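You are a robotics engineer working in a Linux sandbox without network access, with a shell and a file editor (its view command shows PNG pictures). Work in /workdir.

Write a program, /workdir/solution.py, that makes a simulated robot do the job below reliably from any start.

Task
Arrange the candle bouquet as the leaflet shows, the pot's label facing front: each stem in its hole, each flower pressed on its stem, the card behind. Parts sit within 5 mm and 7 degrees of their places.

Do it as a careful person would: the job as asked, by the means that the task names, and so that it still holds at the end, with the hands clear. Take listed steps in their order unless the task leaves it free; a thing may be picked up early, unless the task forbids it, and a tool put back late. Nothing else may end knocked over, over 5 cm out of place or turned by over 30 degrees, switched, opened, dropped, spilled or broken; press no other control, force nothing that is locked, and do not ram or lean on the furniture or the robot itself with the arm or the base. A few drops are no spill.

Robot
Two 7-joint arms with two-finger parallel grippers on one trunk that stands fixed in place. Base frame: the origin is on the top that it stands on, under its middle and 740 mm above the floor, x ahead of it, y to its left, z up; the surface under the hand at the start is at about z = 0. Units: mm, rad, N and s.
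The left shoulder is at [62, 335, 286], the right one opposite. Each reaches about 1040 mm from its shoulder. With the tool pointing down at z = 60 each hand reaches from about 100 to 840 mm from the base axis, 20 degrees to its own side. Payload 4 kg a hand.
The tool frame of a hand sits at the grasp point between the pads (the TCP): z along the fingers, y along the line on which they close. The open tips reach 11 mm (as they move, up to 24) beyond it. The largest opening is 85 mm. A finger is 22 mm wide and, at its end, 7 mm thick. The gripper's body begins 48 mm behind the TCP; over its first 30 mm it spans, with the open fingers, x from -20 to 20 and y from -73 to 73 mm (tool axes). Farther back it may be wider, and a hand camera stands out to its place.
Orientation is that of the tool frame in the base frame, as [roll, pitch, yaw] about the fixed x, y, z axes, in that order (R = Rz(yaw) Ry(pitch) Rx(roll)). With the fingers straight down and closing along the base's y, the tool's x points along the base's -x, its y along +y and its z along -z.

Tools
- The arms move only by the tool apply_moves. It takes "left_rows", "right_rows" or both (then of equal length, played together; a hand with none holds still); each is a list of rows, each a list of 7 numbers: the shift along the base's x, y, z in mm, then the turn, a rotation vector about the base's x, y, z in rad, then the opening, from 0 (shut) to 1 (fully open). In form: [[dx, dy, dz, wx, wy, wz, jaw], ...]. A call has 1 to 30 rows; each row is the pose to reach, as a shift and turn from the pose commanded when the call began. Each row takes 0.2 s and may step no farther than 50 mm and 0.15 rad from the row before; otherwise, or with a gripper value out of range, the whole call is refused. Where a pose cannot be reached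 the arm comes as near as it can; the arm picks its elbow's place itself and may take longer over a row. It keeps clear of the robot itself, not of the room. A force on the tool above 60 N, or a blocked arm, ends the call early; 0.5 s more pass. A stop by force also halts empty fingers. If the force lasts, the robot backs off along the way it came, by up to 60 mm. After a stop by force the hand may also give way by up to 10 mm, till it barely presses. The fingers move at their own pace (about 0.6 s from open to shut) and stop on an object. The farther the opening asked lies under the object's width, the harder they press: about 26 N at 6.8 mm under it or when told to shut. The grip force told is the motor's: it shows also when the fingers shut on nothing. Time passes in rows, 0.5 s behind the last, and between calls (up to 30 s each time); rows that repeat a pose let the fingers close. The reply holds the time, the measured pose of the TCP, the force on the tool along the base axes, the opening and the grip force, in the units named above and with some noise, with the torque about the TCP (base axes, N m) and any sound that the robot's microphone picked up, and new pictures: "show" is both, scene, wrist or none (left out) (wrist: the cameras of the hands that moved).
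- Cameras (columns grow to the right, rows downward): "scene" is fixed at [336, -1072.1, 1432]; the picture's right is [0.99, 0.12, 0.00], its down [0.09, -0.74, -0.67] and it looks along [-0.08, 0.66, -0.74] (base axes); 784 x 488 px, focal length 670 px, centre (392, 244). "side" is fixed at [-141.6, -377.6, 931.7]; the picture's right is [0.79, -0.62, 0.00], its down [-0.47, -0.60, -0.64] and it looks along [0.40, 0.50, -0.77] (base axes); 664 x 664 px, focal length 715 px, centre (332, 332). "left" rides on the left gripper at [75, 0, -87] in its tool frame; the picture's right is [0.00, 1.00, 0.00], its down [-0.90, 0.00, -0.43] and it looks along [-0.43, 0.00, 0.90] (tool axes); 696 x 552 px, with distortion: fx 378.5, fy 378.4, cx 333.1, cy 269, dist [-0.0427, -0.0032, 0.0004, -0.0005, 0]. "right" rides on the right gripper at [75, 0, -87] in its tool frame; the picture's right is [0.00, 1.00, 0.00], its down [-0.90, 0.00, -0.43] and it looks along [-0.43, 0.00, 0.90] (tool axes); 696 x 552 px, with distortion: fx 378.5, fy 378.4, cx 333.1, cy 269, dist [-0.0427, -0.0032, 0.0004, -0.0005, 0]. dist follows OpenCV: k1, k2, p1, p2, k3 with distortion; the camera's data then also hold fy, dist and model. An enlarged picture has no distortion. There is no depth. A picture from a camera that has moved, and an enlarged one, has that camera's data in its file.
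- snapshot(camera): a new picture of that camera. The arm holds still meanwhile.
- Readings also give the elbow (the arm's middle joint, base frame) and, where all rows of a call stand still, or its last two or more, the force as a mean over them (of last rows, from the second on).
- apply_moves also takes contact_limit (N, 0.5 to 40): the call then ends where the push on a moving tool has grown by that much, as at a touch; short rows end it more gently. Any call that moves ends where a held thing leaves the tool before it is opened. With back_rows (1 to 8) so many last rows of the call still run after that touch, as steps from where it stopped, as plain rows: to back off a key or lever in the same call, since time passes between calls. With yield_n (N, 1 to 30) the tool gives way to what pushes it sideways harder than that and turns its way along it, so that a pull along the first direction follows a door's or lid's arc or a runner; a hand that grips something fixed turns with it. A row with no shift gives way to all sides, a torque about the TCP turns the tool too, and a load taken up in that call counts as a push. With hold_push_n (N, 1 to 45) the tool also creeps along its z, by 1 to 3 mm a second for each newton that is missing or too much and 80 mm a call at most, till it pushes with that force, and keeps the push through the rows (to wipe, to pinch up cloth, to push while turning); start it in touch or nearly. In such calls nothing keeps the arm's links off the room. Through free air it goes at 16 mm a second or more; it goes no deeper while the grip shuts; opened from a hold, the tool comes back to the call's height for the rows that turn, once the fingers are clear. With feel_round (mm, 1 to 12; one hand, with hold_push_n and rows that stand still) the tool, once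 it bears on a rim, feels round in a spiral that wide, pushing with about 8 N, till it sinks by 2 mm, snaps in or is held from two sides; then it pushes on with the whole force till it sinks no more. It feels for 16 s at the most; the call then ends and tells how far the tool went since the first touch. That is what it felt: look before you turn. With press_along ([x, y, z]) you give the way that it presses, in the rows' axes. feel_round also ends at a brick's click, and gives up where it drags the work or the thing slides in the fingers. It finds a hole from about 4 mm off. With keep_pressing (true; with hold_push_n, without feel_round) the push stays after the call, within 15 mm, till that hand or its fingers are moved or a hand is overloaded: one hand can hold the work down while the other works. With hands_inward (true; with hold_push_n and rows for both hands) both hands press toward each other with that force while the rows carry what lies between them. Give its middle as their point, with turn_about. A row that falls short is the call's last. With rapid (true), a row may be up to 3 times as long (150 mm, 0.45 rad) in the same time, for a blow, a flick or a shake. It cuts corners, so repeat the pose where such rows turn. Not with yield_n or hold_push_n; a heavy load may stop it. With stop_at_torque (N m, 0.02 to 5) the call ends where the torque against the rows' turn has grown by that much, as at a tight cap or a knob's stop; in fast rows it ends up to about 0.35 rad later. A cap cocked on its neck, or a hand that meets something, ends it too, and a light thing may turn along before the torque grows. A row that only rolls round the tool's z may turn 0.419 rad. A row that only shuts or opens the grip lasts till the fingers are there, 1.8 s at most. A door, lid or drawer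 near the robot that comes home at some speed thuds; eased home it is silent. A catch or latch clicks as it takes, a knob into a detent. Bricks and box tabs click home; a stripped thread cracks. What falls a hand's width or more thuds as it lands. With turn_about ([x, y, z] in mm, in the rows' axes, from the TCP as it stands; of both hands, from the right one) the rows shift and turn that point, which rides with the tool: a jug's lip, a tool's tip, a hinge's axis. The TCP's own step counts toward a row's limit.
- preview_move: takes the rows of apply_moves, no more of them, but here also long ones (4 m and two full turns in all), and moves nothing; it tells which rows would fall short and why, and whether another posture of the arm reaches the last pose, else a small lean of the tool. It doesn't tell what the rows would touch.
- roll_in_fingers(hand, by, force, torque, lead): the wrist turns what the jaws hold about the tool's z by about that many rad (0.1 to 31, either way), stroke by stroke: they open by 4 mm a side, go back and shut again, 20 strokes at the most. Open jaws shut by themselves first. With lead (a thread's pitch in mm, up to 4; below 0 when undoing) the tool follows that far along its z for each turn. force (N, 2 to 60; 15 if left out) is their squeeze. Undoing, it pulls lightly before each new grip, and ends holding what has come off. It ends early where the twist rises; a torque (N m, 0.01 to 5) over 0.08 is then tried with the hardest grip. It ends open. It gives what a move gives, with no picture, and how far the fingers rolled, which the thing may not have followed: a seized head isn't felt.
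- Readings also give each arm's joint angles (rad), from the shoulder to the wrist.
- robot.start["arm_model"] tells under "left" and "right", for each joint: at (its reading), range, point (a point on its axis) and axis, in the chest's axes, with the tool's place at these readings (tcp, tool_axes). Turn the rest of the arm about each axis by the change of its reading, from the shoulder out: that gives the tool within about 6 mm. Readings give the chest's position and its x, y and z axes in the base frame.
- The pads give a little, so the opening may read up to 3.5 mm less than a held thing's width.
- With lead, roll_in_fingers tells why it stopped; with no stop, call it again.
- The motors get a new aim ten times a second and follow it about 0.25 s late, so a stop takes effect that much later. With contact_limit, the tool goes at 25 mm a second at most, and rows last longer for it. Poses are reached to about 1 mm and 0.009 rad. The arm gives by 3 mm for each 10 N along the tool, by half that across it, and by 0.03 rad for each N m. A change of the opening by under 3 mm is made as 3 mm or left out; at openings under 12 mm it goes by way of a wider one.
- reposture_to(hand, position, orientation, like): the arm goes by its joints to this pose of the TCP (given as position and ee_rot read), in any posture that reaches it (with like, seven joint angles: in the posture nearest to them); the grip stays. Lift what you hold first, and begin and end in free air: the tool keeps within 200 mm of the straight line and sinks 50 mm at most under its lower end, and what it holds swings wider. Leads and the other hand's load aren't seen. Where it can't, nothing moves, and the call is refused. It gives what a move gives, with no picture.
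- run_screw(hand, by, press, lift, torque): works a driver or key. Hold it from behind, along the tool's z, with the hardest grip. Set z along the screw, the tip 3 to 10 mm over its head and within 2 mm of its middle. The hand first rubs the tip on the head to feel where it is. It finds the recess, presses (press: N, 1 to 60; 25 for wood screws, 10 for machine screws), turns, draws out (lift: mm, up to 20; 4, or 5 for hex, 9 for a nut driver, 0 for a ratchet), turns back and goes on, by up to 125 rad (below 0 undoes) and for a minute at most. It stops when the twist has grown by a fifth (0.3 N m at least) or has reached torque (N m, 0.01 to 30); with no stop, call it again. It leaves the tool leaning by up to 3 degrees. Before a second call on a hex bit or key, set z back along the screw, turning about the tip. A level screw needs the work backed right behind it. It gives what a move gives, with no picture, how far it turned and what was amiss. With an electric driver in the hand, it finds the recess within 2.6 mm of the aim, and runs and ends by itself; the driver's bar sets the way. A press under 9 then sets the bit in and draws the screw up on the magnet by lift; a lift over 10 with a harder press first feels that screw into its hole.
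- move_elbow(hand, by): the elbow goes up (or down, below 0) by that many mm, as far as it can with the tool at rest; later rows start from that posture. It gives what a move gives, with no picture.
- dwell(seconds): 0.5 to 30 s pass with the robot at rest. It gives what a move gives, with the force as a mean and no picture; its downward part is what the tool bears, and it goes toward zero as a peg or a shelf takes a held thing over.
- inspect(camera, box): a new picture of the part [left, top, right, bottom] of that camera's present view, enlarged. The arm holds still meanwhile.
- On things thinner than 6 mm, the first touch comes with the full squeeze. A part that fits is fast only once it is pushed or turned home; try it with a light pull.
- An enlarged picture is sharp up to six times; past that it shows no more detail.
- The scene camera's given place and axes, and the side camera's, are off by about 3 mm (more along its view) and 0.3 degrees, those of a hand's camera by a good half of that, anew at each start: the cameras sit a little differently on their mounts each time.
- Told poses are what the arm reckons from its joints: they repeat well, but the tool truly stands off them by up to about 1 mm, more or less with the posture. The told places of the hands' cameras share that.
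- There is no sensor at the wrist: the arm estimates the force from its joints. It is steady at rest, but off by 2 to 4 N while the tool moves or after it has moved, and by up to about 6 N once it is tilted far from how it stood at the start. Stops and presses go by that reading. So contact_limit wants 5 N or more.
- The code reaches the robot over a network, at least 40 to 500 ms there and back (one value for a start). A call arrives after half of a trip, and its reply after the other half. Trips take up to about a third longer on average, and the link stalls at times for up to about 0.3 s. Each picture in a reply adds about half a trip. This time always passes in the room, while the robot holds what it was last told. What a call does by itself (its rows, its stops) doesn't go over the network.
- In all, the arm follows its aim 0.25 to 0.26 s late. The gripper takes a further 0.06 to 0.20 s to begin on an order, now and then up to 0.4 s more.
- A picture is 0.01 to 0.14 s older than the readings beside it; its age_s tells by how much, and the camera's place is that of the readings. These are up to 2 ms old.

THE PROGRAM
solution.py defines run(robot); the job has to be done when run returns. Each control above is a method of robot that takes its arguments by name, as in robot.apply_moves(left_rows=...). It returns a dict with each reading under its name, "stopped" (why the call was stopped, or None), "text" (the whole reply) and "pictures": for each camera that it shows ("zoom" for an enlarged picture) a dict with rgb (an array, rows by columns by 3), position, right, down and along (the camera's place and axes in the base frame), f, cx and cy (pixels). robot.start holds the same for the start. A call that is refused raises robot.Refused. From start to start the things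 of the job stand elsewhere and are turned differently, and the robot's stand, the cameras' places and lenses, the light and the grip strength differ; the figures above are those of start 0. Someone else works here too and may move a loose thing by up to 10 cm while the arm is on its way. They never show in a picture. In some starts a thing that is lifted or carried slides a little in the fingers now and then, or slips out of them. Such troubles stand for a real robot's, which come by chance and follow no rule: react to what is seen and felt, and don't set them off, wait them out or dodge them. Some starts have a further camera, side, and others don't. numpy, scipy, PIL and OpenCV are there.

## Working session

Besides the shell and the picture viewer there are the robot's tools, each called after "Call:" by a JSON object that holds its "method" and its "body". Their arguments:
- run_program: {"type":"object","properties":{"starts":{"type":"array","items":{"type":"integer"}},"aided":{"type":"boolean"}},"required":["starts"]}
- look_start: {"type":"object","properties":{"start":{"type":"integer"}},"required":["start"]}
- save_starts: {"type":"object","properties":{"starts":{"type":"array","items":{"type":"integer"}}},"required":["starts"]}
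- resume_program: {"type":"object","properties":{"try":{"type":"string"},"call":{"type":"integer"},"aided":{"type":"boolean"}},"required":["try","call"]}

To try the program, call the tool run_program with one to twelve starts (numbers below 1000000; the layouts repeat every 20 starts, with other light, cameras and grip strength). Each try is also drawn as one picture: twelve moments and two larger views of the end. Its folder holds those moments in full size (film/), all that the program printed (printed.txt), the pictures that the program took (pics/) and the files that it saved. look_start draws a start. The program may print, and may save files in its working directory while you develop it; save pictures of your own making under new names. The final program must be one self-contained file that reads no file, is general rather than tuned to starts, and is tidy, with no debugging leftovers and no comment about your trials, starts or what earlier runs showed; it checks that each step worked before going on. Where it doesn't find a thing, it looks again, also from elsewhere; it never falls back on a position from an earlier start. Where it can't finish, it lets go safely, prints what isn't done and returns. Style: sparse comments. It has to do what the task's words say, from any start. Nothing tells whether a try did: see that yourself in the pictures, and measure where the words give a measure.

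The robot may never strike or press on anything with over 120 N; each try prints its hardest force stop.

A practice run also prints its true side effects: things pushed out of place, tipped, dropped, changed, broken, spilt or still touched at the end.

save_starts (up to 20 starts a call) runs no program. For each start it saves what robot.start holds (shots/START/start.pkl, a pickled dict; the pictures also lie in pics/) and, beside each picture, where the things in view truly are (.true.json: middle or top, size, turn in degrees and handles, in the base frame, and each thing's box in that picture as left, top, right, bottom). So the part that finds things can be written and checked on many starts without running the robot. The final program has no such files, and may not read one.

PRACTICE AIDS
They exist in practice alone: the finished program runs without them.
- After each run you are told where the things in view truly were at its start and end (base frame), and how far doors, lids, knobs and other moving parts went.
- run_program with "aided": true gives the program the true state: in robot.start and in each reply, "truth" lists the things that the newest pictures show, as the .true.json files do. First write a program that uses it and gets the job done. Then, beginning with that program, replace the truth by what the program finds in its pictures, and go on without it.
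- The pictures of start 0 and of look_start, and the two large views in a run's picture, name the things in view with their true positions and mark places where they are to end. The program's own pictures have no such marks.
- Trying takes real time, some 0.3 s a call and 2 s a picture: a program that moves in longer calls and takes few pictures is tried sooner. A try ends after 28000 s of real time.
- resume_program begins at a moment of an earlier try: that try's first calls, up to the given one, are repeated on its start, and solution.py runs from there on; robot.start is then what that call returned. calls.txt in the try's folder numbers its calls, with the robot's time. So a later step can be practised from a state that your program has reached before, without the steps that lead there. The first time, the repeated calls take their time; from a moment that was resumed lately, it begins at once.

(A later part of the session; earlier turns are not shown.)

```bash
cd /workdir && sed -n 800,1180p solution.py
```

```text
        readings = dict(robot.start)
        self.robot, self.arms = robot, [Arm(robot, name, readings) for name in ('left', 'right')]
        self.fixtures = [Thing('post', [0, 0, 0])] + [Thing('post', [*arm.shoulder[:2], 0]) for arm in self.arms]
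        self.fence, self.board, self.floor = np.zeros((0, 3)), None, 150
        self.pot, self.numbered, self.loose, self.placed, self.snapped = None, False, [], {}, set()
        self.home = {arm: (np.array([400., 200 * arm.side, 390]), tool(180)) for arm in self.arms}
        self.failures, self.random = Counter(), np.random.default_rng(0)

    # ---- what is where

    def due(self):
        return next((step for step in STEPS if step not in self.placed), None)

    def missing(self, kind):
        """How many parts of a kind are neither in the pot nor known to be elsewhere."""
        return (sum(step[0] == kind for step in STEPS if step not in self.placed)
                - sum(part.kind == kind for part in self.loose))

    def parts(self, *but):
        return ([part for part in self.loose if part not in but]
                + [part.carried(ORIGIN, self.pot.pose) for step, part in self.placed.items() if step not in but])

    def things(self, *but):
        return [thing for thing in self.fixtures + [self.pot] if thing and thing not in but] + self.parts(*but)

    def obstacles(self, arm, *but):
        things = self.things(*but) + [self.other(arm).hand()]
        return np.vstack([self.fence] + [thing.cloud() for thing in things])

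    def other(self, arm):
        return self.arms[arm is self.arms[0]]

    def note(self, step, part):
        self.placed[step] = part.carried(self.pot.pose, ORIGIN)

    def stem_in(self, hole):
        return next(step for step in STEPS if step[1] == hole)

    def seat(self, step):
        """The part where it belongs, upright."""
        kind, hole = step
        foot = self.pot.world(HOLES[hole]) - HOLE_DEPTH * UP
        if kind in FLOWERS:
            return Thing(kind, foot + (LENGTH[self.stem_in(hole)[0]] - SOCKET_DEPTH) * UP, self.pot.R)
        return Thing(kind, foot, self.pot.R, HOLE_DEPTH + 1)

    def whim(self):
        """A random cost, so that a step that has failed is tried another way."""
        return self.random.uniform(0, .3 * min(self.failures[self.due()], 3))

    # ---- getting about

    def travel(self, arm, p, R):
        """Goes up, over and down, no higher than it takes to pass everything."""
        cloud, here, routes = self.obstacles(arm), arm.pose, []
        for height in np.arange(min(here[0][2], p[2], 500), 520, 20):
            a, b = [(np.append(q[:2], max(q[2], height)), S) for q, S in (here, (p, R))]
            poses = [a] + arm.line(a, b, 15)
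            room = min(arm.posture(*pose)[0] for pose in poses)
            free = [clearance(cloud, arm.body(pose), self.floor) for pose in poses]
            if min(free) >= min(3, free[0] - 1):
                routes.append((min(*free, 18) + 10 * np.clip(room, -3, 0) - height / 100, a, b))
            if min(free) >= 18 and room >= 0:
                break
        if not routes:
            raise Mishap('the way is blocked')
        for pose in max(routes, key=lambda route: route[0])[1:] + ((p, R),):
            if norm(pose[0] - arm.pose[0]) > 2 or norm((pose[1] - arm.pose[1]).ravel()) > .03:
                arm.trim()
                arm.move(*pose)
                if arm.readings['stopped'] or norm(pose[0] - arm.pose[0]) > 15:
                    raise Mishap('the arm was stopped on its way')

    def park(self, arm, aside=0):
        p, R = self.home[arm]
        self.travel(arm, p + [0, aside * arm.side, 0], R)
        arm.unwind()

    def across(self, arm, point):
        """How far the point lies past the pot, on the other arm's side."""
        return arm.side * (self.pot.p - point)[1]

    def use(self, arm, *points):
        """Gets the other arm out of the way, and well out if this one is or goes far across."""
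        far = max(self.across(arm, point) for point in (arm.pose[0], *points)) > 150
        self.park(self.other(arm), 150 * far)
        if arm.winding > 1.8 and not arm.load:
            self.park(arm)

    def withdraw(self):
        """Frees the empty hands, lifts both straight up and parks them, wherever they are."""
        for arm in sorted(self.arms, key=lambda arm: arm.side * arm.pose[0][1]):
            arm.aim = arm.pose
            if not arm.load and arm.read('grip_force') > 2:
                arm.jaws(arm.read('finger_gap') + 16)
            rise = 250 - min(thing.bottom for thing in arm.body(arm.pose))
            if rise > 0:
                arm.move(arm.pose[0] + rise * UP, step=20)
            elif rise < -80:
                arm.unwind()
            self.park(arm)

    def go_see(self, arm, target, merit, distances):
        """Brings the camera to the free viewpoint on target whose sight line has the most merit."""
        self.use(arm)
        cloud, options = self.obstacles(arm), []
        if self.placed:  # a lost part may lie on top of the others
            cloud = np.vstack([cloud, self.pot.p + grid(range(-70, 71, 10), range(-70, 71, 10), (50, 85))])
        for yaw, tilt, distance in product(range(0, 360, 15), (-22, 0, 22), distances):
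            R = tool(yaw, tilt)
            sight = R @ unit(np.array([-.3, 0, 1]))
            p = target - distance * sight - R @ CAMERA
            room = arm.posture(p, R)[0]
            if room > 0:
                options.append((merit(sight, R) + min(room, 1) - distance / 500 + self.whim(), p, R))
        for _, p, R in sorted(options, key=lambda option: -option[0]):
            if all(clearance(cloud, arm.body((p + rise * UP, R), gap), self.floor) > 20
                   for rise, gap in product((0, 50), (85, arm.gap))):
                self.travel(arm, p, R)
                if not arm.load and arm.gap < 85:
                    arm.jaws(85)
                return
        raise Mishap('there is no place to look from')

    def look_round(self, arm, points, count, distances, margin=25, blocking=()):
        """Views of the points from sides that differ as much as they can."""
        target, seen, views = (points.min(0) + points.max(0)) / 2, [], []

        def merit(sight, R):
            novelty = min([norm((R - old).ravel()) / 2 + norm(sight - way) for way, old in seen] or [R[0, 0]])
            return novelty - 2 * hidden(points, target - distances[0] * sight, blocking).mean()

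        for _ in range(count):
            self.go_see(arm, target, merit, distances)
            views.append(arm.look(points, margin))
            seen.append((unit(target - views[-1].eye), arm.pose[1]))
        return views

    def overview(self):
        """Views of each half of the board."""
        return [view for arm in self.arms for view in self.look_round(
            arm, self.board + grid((-200, 200), (0, 400 * arm.side), [0]), 3, (360, 420))]

    def measure(self, thing, view, others, play, *about):
        """The thing as it is seen, searching wider if need be; None if it is not there."""
        for wider in (1, 3):
            seen, match = fit(thing, [view], others, wider * np.array(play), *about)
            if match > (.7 if thing is self.pot else MATCH):
                return seen

    # ---- the pot

    def unmoved(self, pot):
        return norm(pot.p - self.pot.p) < 8 and abs(heading(self.pot.R.T @ pot.R)) < 4

    def spot_pot(self, views):
        places = grid(np.arange(100, 750, 3), np.arange(-600, 600, 3), [self.pot.p[2] if self.pot else 73])
        for _, pot in search(Thing('pot', ORIGIN[0]), views, places, range(-30, 30, 5))[:1]:
            near = pot.p + grid(np.arange(-6, 7, 1.5), np.arange(-6, 7, 1.5), [0])
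            score, pot = search(pot, views, near, range(-30, 30, 1))[0]
            return pot if score > .47 else None

    def find_pot(self):
        middle = np.clip(self.pot.p[1], -100, 100) if self.pot else 0
        for x, y, z in ((400, 200, 390), (480, 200, 380), (330, 420, 390), (300, 200, 390)):
            views = []
            for arm in self.arms:
                self.travel(arm, np.array([x, middle + y * arm.side, z], float), tool(180))
                views.append(arm.look())
            pot = self.spot_pot(views)
            if pot:
                if self.pot:  # the holes look the same every 60 degrees
                    pot = pot.moved(pot.p, spin(60 * round(heading(pot.R.T @ self.pot.R) / 60)) @ pot.R)
                self.pot, self.numbered = pot, self.numbered and self.unmoved(pot)
                self.home = {arm: (np.array([max(pot.p[0] + 45, 340), pot.p[1] + 330 * arm.side, 390]), tool(180))
                             for arm in self.arms}
                return
        raise Mishap('the pot was not found')

    def calibrate(self, arm):
        """Measures the camera's colour cast and how it sits on the hand, from views of the pot."""
        self.park(arm)
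        whole = arm.look()
        board = self.pot.world(np.vstack([circle(r, 60, -POT_HEIGHT) for r in (110, 130, 150)]))
        board = board[~hidden(board, whole.eye, [self.pot, whole.hand]) & whole.inside(whole.project(board))]
        colours = whole.colours(whole.project(board)[None])[0] * whole.white
        greyest = np.argsort(np.ptp(colours, axis=1) / (colours.sum(1) + 1))[:len(colours) // 2]
        arm.white = np.median(colours[greyest], 0)
        views = self.look_round(arm, self.pot.world(circle(70, 12)), 4, (240, 280), 12)
        play, x = np.array([2, 2, 2, .004, .004, .004, 5, 5, 5, .1]), np.zeros(10)

        def posed(x):
            for view in views:
                view.set_mount((x * play)[:6])
            return self.pot.moved(self.pot.p + (x * play)[6:9], turn(x[9] * play[9] * UP) @ self.pot.R)

        def errors(x):
            pot = posed(x)
            return np.concatenate([edge_errors(view, pot, e) for view, e in zip(views, edges)])

        for reach in (5, 4, 2.5, 1.2, .7):
            pot = posed(x)
            edges = [find_edges(view, pot, [], reach) for view in views]
            x = adjust(errors, np.vstack(edges)[:, 9], x, 1.5 + 4 * reach)
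        if np.mean((abs(errors(x)) < 3) * np.vstack(edges)[:, 9]) < .7:
            raise Mishap('the pot was not seen well')
        arm.mount, self.pot = (x * play)[:6], posed(x)

    def track_pot(self, arm):
        """Measures the pot afresh from where the hand is."""
        view = arm.look(self.pot.world(circle(70, 12)))
        others = self.parts() + arm.body(view.hand.pose)[1:]
        pot = self.measure(self.pot, view, others, [3, 3, .5, .01, .01, 2])
        if not pot or not self.unmoved(pot):
            raise Mishap('the pot is not where it was')
        self.pot = pot

    def find_label(self):
        """Numbers the pot's holes so that hole 3 is the one over the label."""
        patch = np.vstack([circle(r, 72, z, 180)[range(-3, 4)] for z, r in ((-22, 75), (-28, 74), (-34, 73))])
        for degrees in (0, 60, -60, 120, -120, 180):
            pot = self.pot.moved(self.pot.p, spin(degrees) @ self.pot.R)
            for arm in sorted((arm for arm in self.arms if not arm.load), key=lambda arm: arm.side * pot.R[1, 0]):
                spots = pot.world(patch)
                self.go_see(arm, spots.mean(0), lambda sight, R: 6 * sight @ pot.R[:, 0], (180, 230, 290))
                view = arm.look(np.vstack([spots, pot.world(HOLES)]))
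                paper, clay = [np.nan_to_num(view.tinted(spots[None], tint)[..., 3]).mean()
                               for tint in ('paper', 'clay')]
                if paper > max(clay, .3):
                    self.pot = pot
                    self.track_pot(arm)
                    self.numbered = True
                    return
                if clay > .5:
                    break
        raise Mishap('the label was not found')

    def turn_pot(self, degrees):
        """Turns the pot on the spot, with two fingertips of each hand against its rim."""
        self.withdraw()
        for arm in self.arms:
            cloud, yaw, arm.gap = self.obstacles(arm, self.pot), 180 + 90 * arm.side - degrees / 2, 40
            out = spin(yaw) @ [-1, 0, 0]
            poses = [(self.pot.p + (96 + tilt / 4) * out + 5 * UP, tool(yaw, tilt)) for tilt in (0, 12, 24)]
            pose = max(poses, key=lambda pose: clearance(cloud, arm.body((pose[0] - 8 * out, pose[1])), self.floor))
            if clearance(cloud, arm.body(pose), self.floor) < 3:
                raise Mishap('there is no room to turn the pot')
            self.travel(arm, *pose)
        angles = np.radians(degrees) * np.clip(np.arange(-9, 21) / 18, 0, 1)
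        rows, right = [[0, 0, 0, 0, 0, float(a), 40 / 85] for a in angles], self.arms[1]
        right.readings.update(self.robot.apply_moves(
            left_rows=rows, right_rows=rows, hold_push_n=12, hands_inward=True,
            turn_about=(self.pot.p - right.pose[0]).tolist()))
        for arm in self.arms:
            arm.aim = arm.pose
            arm.move(arm.aim[0] + 12 * unit((arm.aim[0] - self.pot.p) * [1, 1, 0]))
        self.pot, self.numbered = self.pot.moved(self.pot.p, spin(degrees) @ self.pot.R), False
        self.withdraw()

    def face_front(self):
        """Makes sure where the label is and, once the hands are empty, that it faces the robot."""
        for _ in range(8):
            if not self.numbered:
                self.find_label()
            if abs(heading(self.pot.R)) < 4 or any(arm.load for arm in self.arms):
                return
            self.turn_pot(np.clip(-heading(self.pot.R), -45, 45))
            self.find_pot()
        raise Mishap('the pot could not be turned to the front')

    # ---- the loose parts

    def survey(self):
        """Finds the parts in their racks and on their pegs."""
        self.floor = self.pot.p[2] - POT_HEIGHT
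        self.board = np.append(self.pot.p[:2], self.floor)
        slope = grid([0], np.arange(-330, 330, 15), np.arange(0, 290, 10))
        self.fence = self.board + np.vstack([slope + slope[:, 2:] * [.7, 0, 0] + [163, 0, 0],
                                             grid([400], np.arange(-560, 560, 25), np.arange(0, 600, 25)),
                                             grid(np.arange(-150, 400, 25), [-570, 570], np.arange(0, 600, 25))])
        views, found = self.overview(), []
        area = self.board + grid(np.arange(-200, 170, 2), np.arange(-440, 440, 2), [0])
        area = area[norm((area - self.pot.p)[:, :2]) > 85]
        for kind in LENGTH:
            standing = Thing(kind, ORIGIN[0], sunk=-1 if kind in FLOWERS else RACK_DEPTH + 1)
            places = area + (PEG_HEIGHT if kind in FLOWERS else 1) * UP
            headings = range(-75, 90, 30) if kind == 'card' else [0]
            for (score, guess), way in product(search(standing, views, places, headings)[:5], headings):
                part, match = fit(guess.moved(guess.p, spin(way)), views, self.things(), [4, 4, .6, 1, 1, 12])
                found.append((score * match, part))
        for merit, part in sorted(found, key=lambda item: -item[0]):
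            if merit > .25 and self.missing(part.kind) and all(norm(other.p - part.p) > 25 for other in self.loose):
                self.loose.append(part)
                holder = 'peg' if part.kind in FLOWERS else 'rack' if part.kind in STEMS else 'stand'
                self.fixtures.append(Thing(holder, [*part.p[:2], self.floor]))

    def find_among(self, kind, views, places):
        """The likeliest pose of a part that is not yet known, as (part or None, match)."""
        for view in views:
            view.ignore(self.parts())
        for part, match in locate(kind, views, self.things(), places, self.random):
            if clearance(part.middle[None], self.parts(), -np.inf) > 2:
                return part, match
        return None, 0

    def look_closely(self, guess):
        """Measures a part from four sides; None if the guess was wrong."""
        arm = min(self.arms, key=lambda arm: self.across(arm, guess.middle) + 100 * self.whim())
        views = self.look_round(arm, np.linspace(*guess.ends, 3), 4, (220, 270), 35, self.things())
        reach = np.linspace(-1, 1, 50) * (LENGTH[guess.kind] / 2 + 30)
        part, match = self.find_among(guess.kind, views, guess.middle + grid(reach, reach, reach))
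        return part if match > .6 else None

    def find_fallen(self, kind):
        """Searches the board, the table round it and the pot for a part."""
        views = self.overview()
        places = self.board + grid(np.arange(-260, 200, 5), np.arange(-480, 480, 5), np.arange(-10, 170, 6))
        x, y, z = (places - self.board).T
        in_pot, in_leaflet = (np.hypot(x, y) < 70) & (z < POT_HEIGHT - 3), (x > 172) & (abs(y) < 200)
        places = places[~in_pot & ~in_leaflet]
        for _ in range(3):
            guess, _ = self.find_among(kind, views, places)
            if not guess:
                break
            part = self.look_closely(guess)
            if part:
                return part
            places = places[norm(places - guess.middle) > LENGTH[kind] / 2 + 10]
        raise Mishap(f'the {name(kind)} was not found')

    # ---- planning

    def crowding(self, arm, pose, gaps, cloud, floor):
        """The cost of bringing the hand down to a pose among the obstacles; infinite if there is no room."""
        (p, R), free = pose, 14
        for rise, gap in [(4, gaps[0])] + [(rise, gaps[1]) for rise in (4, 30, 60, 100)]:
            free = min(free, clearance(cloud, [arm.hand((p + rise * way_in(R), R), gap)], floor))
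            if free < 3:
                return np.inf
        return (14 - free) / 8

    def cheapest(self, options, extra):
        """The (cost, pose) that is cheapest once its extra cost is added."""
        best = np.inf, None
        for cost, pose in sorted(options, key=lambda option: option[0]):
            if cost < best[0]:
                best = min(best, (cost + extra(pose), pose), key=lambda option: option[0])
        return best

    def awkwardness(self, arm, p, R):
        room = min(arm.posture(p + rise * UP, R)[0] for rise in (0, 140))
        return 1 - min(room, 1) + (1 - R[0, 0]) / 10 + self.whim() if room > 0 else np.inf

    def placing(self, arm, seat, load, cloud):
        """The best way to bring a load (given in the tool frame) to a seat, as (cost, tool pose)."""
        options = []
        for degrees in (0, 180) if seat.kind == 'card' else range(0, 360, 15):
            R = seat.R @ spin(degrees) @ load.R.T
            p = seat.p - R @ load.p
            options.append((self.awkwardness(arm, p, R) + .5 * (degrees > 0), (p, R)))
        gaps, parts = (WIDTH[seat.kind], opening(seat.kind)), self.parts()
        mouth = seat.world(circle(9, 6, SOCKET_DEPTH + 1 if seat.kind in FLOWERS else HOLE_DEPTH + 5))

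        def extra(pose):
            blind = hidden(mouth, pose[0] + pose[1] @ CAMERA + 40 * UP, parts).mean()
            return 3 * blind + self.crowding(arm, pose, gaps, cloud, self.floor)
        return self.cheapest(options, extra)

    def picking(self, arm, part, seat):
        """The best way to take a part, if possible such that it can go to its seat, as (cost, tool pose)."""
        cloud, gaps, options = self.obstacles(arm, part), (WIDTH[part.kind], opening(part.kind)), []
        for cost, (p, R) in grips(part.kind):
            p, R = part.world(p), part.R @ R
            p[2] += max(0, part.bottom - Thing('finger', p, R, pieces=hand_shape(int(gaps[0]))[:1]).bottom)
            options.append((cost + self.awkwardness(arm, p, R), (p, R)))

        def extra(pose):
            cost = self.crowding(arm, pose, gaps, cloud, min(self.floor, part.bottom))
            if cost < np.inf:
                cost += min(self.placing(arm, seat, part.carried(pose, ORIGIN), cloud)[0], AWKWARD)
            return cost
```

```bash
cd /workdir && sed -n 1180,1549p solution.py
```

```text
            return cost
        return self.cheapest(options, extra)

    def pushing(self, arm, part):
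        """The best stroke to push a part, or drag the card, to free room, as (cost, (tool pose, shift))."""
        cloud, options = self.obstacles(arm, part), []
        standing, behind = cloud[cloud[:, 2] > part.bottom + 4], part.middle - part.cloud()
        for way, distance in product(circle(1, 24), (20, 40, 70)):
            path = [part.moved(part.p + gone * way, part.R) for gone in range(0, distance + 1, 10)]
            free = [clearance(standing, [thing], -np.inf) for thing in path]
            room = min(norm((standing - path[-1].middle)[:, :2]).min(), 90)
            if min(free) < min(free[0], 0) - 1 or (abs(path[-1].middle - self.board)[:2] > (150, 360)).any():
                continue
            across = np.cross(UP, way)
            back = (behind[abs(behind @ across) < 15] @ way).max() + 20
            start, slack = (part.at(148), 0) if part.kind == 'card' else (part.middle - back * way, 15)
            leans = [(0 * way, 0), *product((across, -across, -way), (0, .25, .5, .75))]
            for yaw, (aside, lean) in product(range(0, 360, 90), leans):
                R = turn(lean * np.cross(UP, aside)) @ tool(yaw + np.degrees(np.arctan2(way[1], way[0])))
                p = start + (4 if yaw % 180 == 0 else 8) * aside - 24 * R[:, 2]
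                p[2] += part.bottom + 2 - arm.hand((p, R), 0).bottom
                cost = self.awkwardness(arm, p, R) + lean + norm(aside) / 2 - room / 15
                options.append((cost - distance / 100, ((p, R), (distance + slack) * way)))

        def extra(stroke):
            (p, R), shift = stroke
            places = [p + rise * UP for rise in (0, 30, 60, 100)] + [p + shift * i / 5 for i in range(1, 6)]
            free = all(clearance(standing, [arm.hand((q, R), 0)], -np.inf) > 3 for q in places)
            return 0 if free else np.inf
        return self.cheapest(options, extra)

    # ---- one step

    def pick(self, step):
        """Takes up a part for the step; one that is hemmed in is pushed free first."""
        kind, seat, plans = step[0], self.seat(step), []
        part = min((part for part in self.loose if part.kind == kind), key=lambda part: norm(part.p - seat.p))
        arms = sorted(self.arms, key=lambda arm: self.across(arm, part.middle))
        try:
            for arm in arms:
                self.use(arm, part.middle)
                plans.append((*self.picking(arm, part, seat), arm))
                if plans[-1][0] < AWKWARD:
                    break
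            cost, pose, arm = min(plans, key=lambda plan: plan[0])
            if not pose:
                self.push_free(arms, part)
                raise Mishap('it had to be pushed free')
            self.use(arm, part.middle)
            self.take(arm, part, *pose)
        finally:
            self.loose.remove(part)
        return self.hand_over(arm, seat) if cost >= AWKWARD and kind not in FLOWERS else arm

    def push_free(self, arms, part):
        for arm in arms:
            self.use(arm, part.middle)
            stroke = self.pushing(arm, part)[1]
            if stroke:
                (p, R), shift = stroke
                arm.jaws(0)
                self.travel(arm, p + 60 * UP, R)
                arm.settle(p + 50 * UP, R)
                drag = part.kind == 'card'
                if arm.feel(-50 * UP, 7, 5):
                    arm.move(arm.pose[0] + (-1.5 if drag else 1.5) * UP)
                start = arm.aim[0]
                arm.feel(shift, 14 if drag else 7, 5)
                if not drag:
                    arm.move(start, step=12)
                return
        raise Mishap('it cannot be reached')

    def take(self, arm, part, p, R):
        rise = max(part.ends[:, 2].max() - p[2], 0) + 30
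        arm.gap = opening(part.kind)
        self.travel(arm, p + (rise + 20) * way_in(R), R)
        view = arm.look(part.ends, 25)
        seen = self.measure(part, view, self.things(part), [4, 4, .6, 1.5, 1.5, 8])
        if not seen or norm(seen.middle - part.middle) > 15:
            raise Mishap('it is not where it was')
        self.grasp(arm, seen, seen.world(part.local(p)), seen.R @ part.R.T @ R, rise)
        if part.axis[2] < .9 and norm((part.ends - self.pot.p)[:, :2]).min() < 90:
            self.draw_out(arm, part)

    def grasp(self, arm, part, p, R, rise, force=GENTLE):
        """Comes in from rise above a pose and shuts; for a lying stick the tips feel for the board."""
        kind, way = part.kind, way_in(R)
        lying = kind not in FLOWERS and abs(part.axis[2]) < .3
        arm.settle(p + rise * way, R)
        if arm.feel(-(rise + 2 * lying) * way, 7 if lying else 10, 5) and arm.pose[0][2] > p[2] + 4:
            raise Mishap('the fingers hit something')
        if kind in FLOWERS:
            arm.jaws(WIDTH[kind] + 2)
            arm.squeeze(WIDTH[kind], force)
        else:
            arm.jaws(0)
        if abs(arm.read('finger_gap') - WIDTH[kind] + 1.5) > (6 if kind in FLOWERS else 3.5):
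            raise Mishap('the fingers missed it')
        arm.hold(part)
        arm.load.sunk = -np.inf

    def draw_out(self, arm, part):
        """Draws a part that fell into the bouquet from under the flowers, so that it can be lifted."""
        cloud, p, R = self.obstacles(arm, part), arm.aim[0] + 5 * UP, arm.aim[1]
        cloud = cloud[cloud[:, 2] > part.bottom + 4]

        def cost(shift):
            path = [distance * unit(shift) for distance in np.arange(0, norm(shift), 10)]
            path += [shift + rise * UP for rise in range(0, 140, 10)]
            free = np.array([clearance(cloud, arm.body((p + q, R)), -np.inf) for q in path])
            return np.maximum(3 - free, 0).sum() + norm(shift) / 20
        shift = min(np.vstack([0 * UP, circle(20, 12), circle(40, 12), circle(70, 12)]), key=cost)
        if shift.any():
            arm.move(p)
            arm.feel(shift, 7, 5)

    def hand_over(self, giver, seat):
        """Passes a stick that is held crosswise to the other hand, which takes it by its top."""
        taker, station = self.other(giver), turn([giver.side * np.pi / 4, 0, 0]) @ spin(90)
        giver.move(giver.pose[0] + 36 * UP, step=12)
        offer = Thing(seat.kind, [400, 30 * giver.side, 260], station)
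        pose = self.placing(giver, offer, giver.load, self.obstacles(giver))[1]
        if not pose:
            return giver
        self.travel(giver, *pose)
        self.check_load(giver)
        cost, pose = self.picking(taker, giver.held(), seat)
        if cost >= AWKWARD:
            return giver
        (p, R), taker.gap = pose, opening(seat.kind)
        self.travel(taker, p + 70 * way_in(R), R)
        self.grasp(taker, giver.held(), p, R, 50)
        giver.let_go()
        giver.move(giver.aim[0] - 70 * giver.aim[1][:, 2], step=15)
        return taker

    def set_down(self, arm):
        """Lays the load on a free patch of the board, its top towards where it is best taken from."""
        self.use(arm)
        cloud, options = self.obstacles(arm), []
        spots = self.board + grid(np.arange(-80, 81, 20), arm.side * np.arange(0, 331, 20), [2])
        room = np.array([norm((cloud - spot)[:, :2]).min() for spot in spots])
        for i, yaw, tilt in product(peaks(room, spots, 5, 50), range(0, 360, 20), range(-45, 46, 15)):
            R = tool(yaw, tilt)
            hand, load = arm.body((ORIGIN[0], R))
            p = spots[i] - load.middle * [1, 1, 0] - min(hand.bottom, load.bottom) * UP
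            cost = abs(angle(load.axis, UP) - 75) / 20 + norm(load.axis[:2] - [0, arm.side]) - room[i] / 20
            options.append((cost + self.awkwardness(arm, p, R), (p, R)))

        def extra(pose):
            if clearance(cloud, [arm.held(pose)], -np.inf) < 10:
                return np.inf
            return self.crowding(arm, pose, (WIDTH[arm.load.kind], opening(arm.load.kind)), cloud, self.floor)
        pose = self.cheapest(options, extra)[1]
        if not pose:
            raise Mishap('there is no place to set it down')
        self.travel(arm, pose[0] + 25 * UP, pose[1])
        arm.feel(-25 * UP, 7)
        arm.let_go()
        self.withdraw()

    def check_load(self, arm):
        """Measures how the part sits in the fingers; tells whether that is much as it was thought."""
        view, before = arm.look(arm.held().ends, 20), arm.load
        seen = self.measure(arm.held(view.hand.pose), view, self.parts(), [1, .8, 3, 2, 4, 1], *view.hand.pose)
        if not seen:
            raise Mishap('it is not seen in the fingers')
        arm.hold(seen, view.hand.pose)
        return norm(arm.load.p - before.p) < 9 and angle(arm.load.axis, before.axis) < 7

    def check_placed(self, arm, step, points, margin):
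        """Measures a part in the pot, which may lean a little in its hole; None if it is not seen."""
        view, pivot = arm.look(points, margin), self.pot.world(HOLES[step[1]]) - HOLE_DEPTH / 2 * UP
        others = self.parts(step) + arm.body(view.hand.pose)[1:]
        part, match = fit(self.seat(step), [view], others, [.4, .4, .5, 1.5, 1.5, 5], pivot)
        if match > MATCH:
            self.note(step, part)
            return part

    def aim(self, arm, foot):
        """The tool pose at which the load stands upright with its foot at a point."""
        R = swing(arm.held().axis, UP) @ arm.pose[1]
        if arm.load.kind == 'card':
            R = spin(90 - (heading(self.pot.R.T @ R @ arm.load.R) + 90) % 180) @ R
        return foot - R @ arm.load.p, R

    def hover(self, arm, step):
        """Holds the load over its place and measures both."""
        self.use(arm)
        for _ in range(3):
            pose = self.placing(arm, self.seat(step), arm.load, self.obstacles(arm))[1]
            if not pose:
                self.set_down(arm)
                raise Mishap('it has to be taken another way')
            p, R = pose
            if step[0] in FLOWERS:
                p = p + (SOCKET_DEPTH + 25) * UP
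            else:  # with the foot seen against the hole's bright ring
                sight = R @ (CAMERA - arm.load.p)
                p = p + (HOLE_DEPTH + 5) * UP + 25 * sight / max(sight[2], .7 * norm(sight))
            self.travel(arm, p, R)
            if self.check_load(arm):
                break
        self.track_pot(arm)

    def insert(self, arm, step):
        """Lowers the load into its hole or over its stem's tip; after a miss it measures again."""
        above, depth, limit = (8, 7, 8) if step[0] in FLOWERS else (12, HOLE_DEPTH + 1, 12)
        for aside in (0, 0, 2.5, -2.5):
            arm.move(arm.pose[0] + 36 * UP, step=12)
            self.hover(arm, step)
            mouth = self.pot.world(HOLES[step[1]])
            if step[0] in FLOWERS:
                below = self.stem_in(step[1])
                stem = self.check_placed(arm, below, self.seat(below).top - np.outer([0, 25], UP), 15)
                if not stem:
                    self.review([below])
                    continue
                mouth = stem.top
            arm.settle(*self.aim(arm, mouth + above * UP + aside * unit(arm.pose[1][:, 0] * [1, 1, 0])))
            arm.feel(-(above + depth) * UP, limit, 2.5)
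            if arm.held().p[2] < mouth[2] - .45 * depth or 'snap' in arm.heard:
                return
        raise Mishap('it does not go in')

    def press(self, arm, step):
        """Pushes a flower down its stem till it snaps on, with a firmer grip if the gentle one slides."""
        p, R = self.aim(arm, self.seat(step).p)
        for again in (False, True):
            if again and 'snap' not in arm.heard:
                arm.let_go()
                self.grasp(arm, self.seat(step), p, R, 0, FIRM)
            for depth in (-4, 3, 5, 7, 9, 11)[again:]:
                if 'snap' not in arm.heard and arm.read('ft_force')[2] < 28:
                    arm.move(p - depth * UP, R, step=2)
        arm.move(arm.pose[0] + UP)
        if 'snap' in arm.heard:
            self.snapped.add(step)

    def leave(self, arm, step):
        """Lets go of a part in the pot and checks it; returns it if it could be measured from above."""
        seat, arm.load = self.seat(step), None
        arm.jaws(opening(seat.kind))
        arm.move(arm.pose[0] + (seat.top[2] - arm.pose[0][2] + 55) * UP, step=20)
        if seat.kind in FLOWERS and step not in self.snapped:
            self.loose.append(seat)
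            raise Mishap('it did not snap on')
        self.note(step, seat)
        return self.check_placed(arm, step, seat.ends, 25) or self.review([step])

    def leave_upright(self, arm, step):
        """Lets go of the tall rose; while it leans much in its hole, circles it to centre the stem's foot."""
        seat = self.seat(step)
        p, R = self.aim(arm, seat.p)
        rose = self.leave(arm, step)
        for _ in range(6):
            if not rose or norm((rose.middle - seat.middle)[:2]) < 3.2:
                return
            self.grasp(arm, rose, p + (rose.middle - seat.middle) * [1, 1, 0], R, 40, LIGHT)
            arm.load = None  # it stays in the pot, whatever happens next
            arm.play([(p - 2 * UP + offset, R) for offset in (0, *circle(3.8, 8), *circle(2.8, 8), 0, 2 * UP)])
            rose = self.leave(arm, step)

    def do(self, step):
        arm = next((arm for arm in self.arms if arm.load), None) or self.pick(step)
        flower, arm.heard = step[0] in FLOWERS, ''
        if not flower or norm(arm.held().p - self.seat(step).p) > 8:
            self.snapped.discard(step)
            self.insert(arm, step)
        if flower and step not in self.snapped:
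            self.press(arm, step)
        if step == ('rose', 6):
            self.leave_upright(arm, step)
        else:
            self.leave(arm, step)

    def in_place(self, step, views):
        seat = self.seat(step)
        part, match = fit(seat, views, self.parts(step), [2, 2, 2, 1.5, 1.5, 4], seat.middle)
        askew = seat.kind == 'card' and abs(heading(seat.R.T @ part.R)) > 5
        return match > MATCH and norm(part.middle - seat.middle) < 6 and not askew

    def review(self, steps):
        """Measures parts in the pot from three sides; one that neither camera finds in its place is not done."""
        for arm in self.arms:
            points = np.vstack([self.seat(step).ends for step in steps] + [self.pot.world(circle(60, 6))])
            views = self.look_round(arm, points, 3, (250, 300))
            pot, match = fit(self.pot, views, self.parts(), [3, 3, .5, .01, .01, 2])
            if match < MATCH or not self.unmoved(pot):
                raise Mishap('the pot is not where it was')
            self.pot = pot
            steps = [step for step in steps if not self.in_place(step, views)]
            if not steps:
                return
        del self.placed[steps[0]]
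        self.loose.append(self.seat(steps[0]))
        raise Mishap(f'the {name(steps[0][0])} is not in its place')

    # ---- the whole

    def prepare(self):
        self.pot, self.numbered = None, False
        self.find_pot()
        for arm in self.arms:
            self.calibrate(arm)
        self.survey()

    def recover(self):
        """After a mishap: finds the pot again, and sets down a load that keeps failing or is not due."""
        self.find_pot()
        step = self.due()
        for arm in self.arms:
            if arm.load and (self.failures[step] % 3 == 0 or arm.load.kind != step[0]):
                self.set_down(arm)

    def advance(self):
        """Goes on from the present state to the end."""
        self.withdraw()
        if self.loose or self.placed:
            self.recover()
        else:
            self.prepare()
        self.face_front()
        while self.due():
            for kind in LENGTH:
                while self.missing(kind) > sum(bool(arm.load) and arm.load.kind == kind for arm in self.arms):
                    self.loose.append(self.find_fallen(kind))
            self.do(self.due())
            self.face_front()
        self.review([step for step in STEPS if step[0] not in STEMS])
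        if abs(heading(self.pot.R)) > 5:
            raise Mishap('the label does not face front')

    def stand_back(self):
        self.withdraw()
        for arm in self.arms:
            if arm.load:
                self.set_down(arm)

    def attempt(self, action):
        try:
            action()
            return True
        except (Mishap, self.robot.Refused) as trouble:
            step = self.due()
            self.failures[step] += 1
            print(f'{describe(step)}: {trouble}')
            return False

    def work(self):
        done = False
        while not done and max(self.failures.values(), default=0) < ATTEMPTS:
            done = self.attempt(self.advance)
        if not self.attempt(self.stand_back):
            self.attempt(self.stand_back)
        left = [describe(step) for step in STEPS if step not in self.placed] or [describe(None)]
        print('The bouquet is arranged.' if done else 'Not done: ' + ', '.join(left))


def name(kind):
    return f'{kind} stem' if kind in STEMS else kind


def describe(step):
    return f'{name(step[0])} at hole {step[1]}' if step else 'the last check'


def run(robot):
    Job(robot).work()
```

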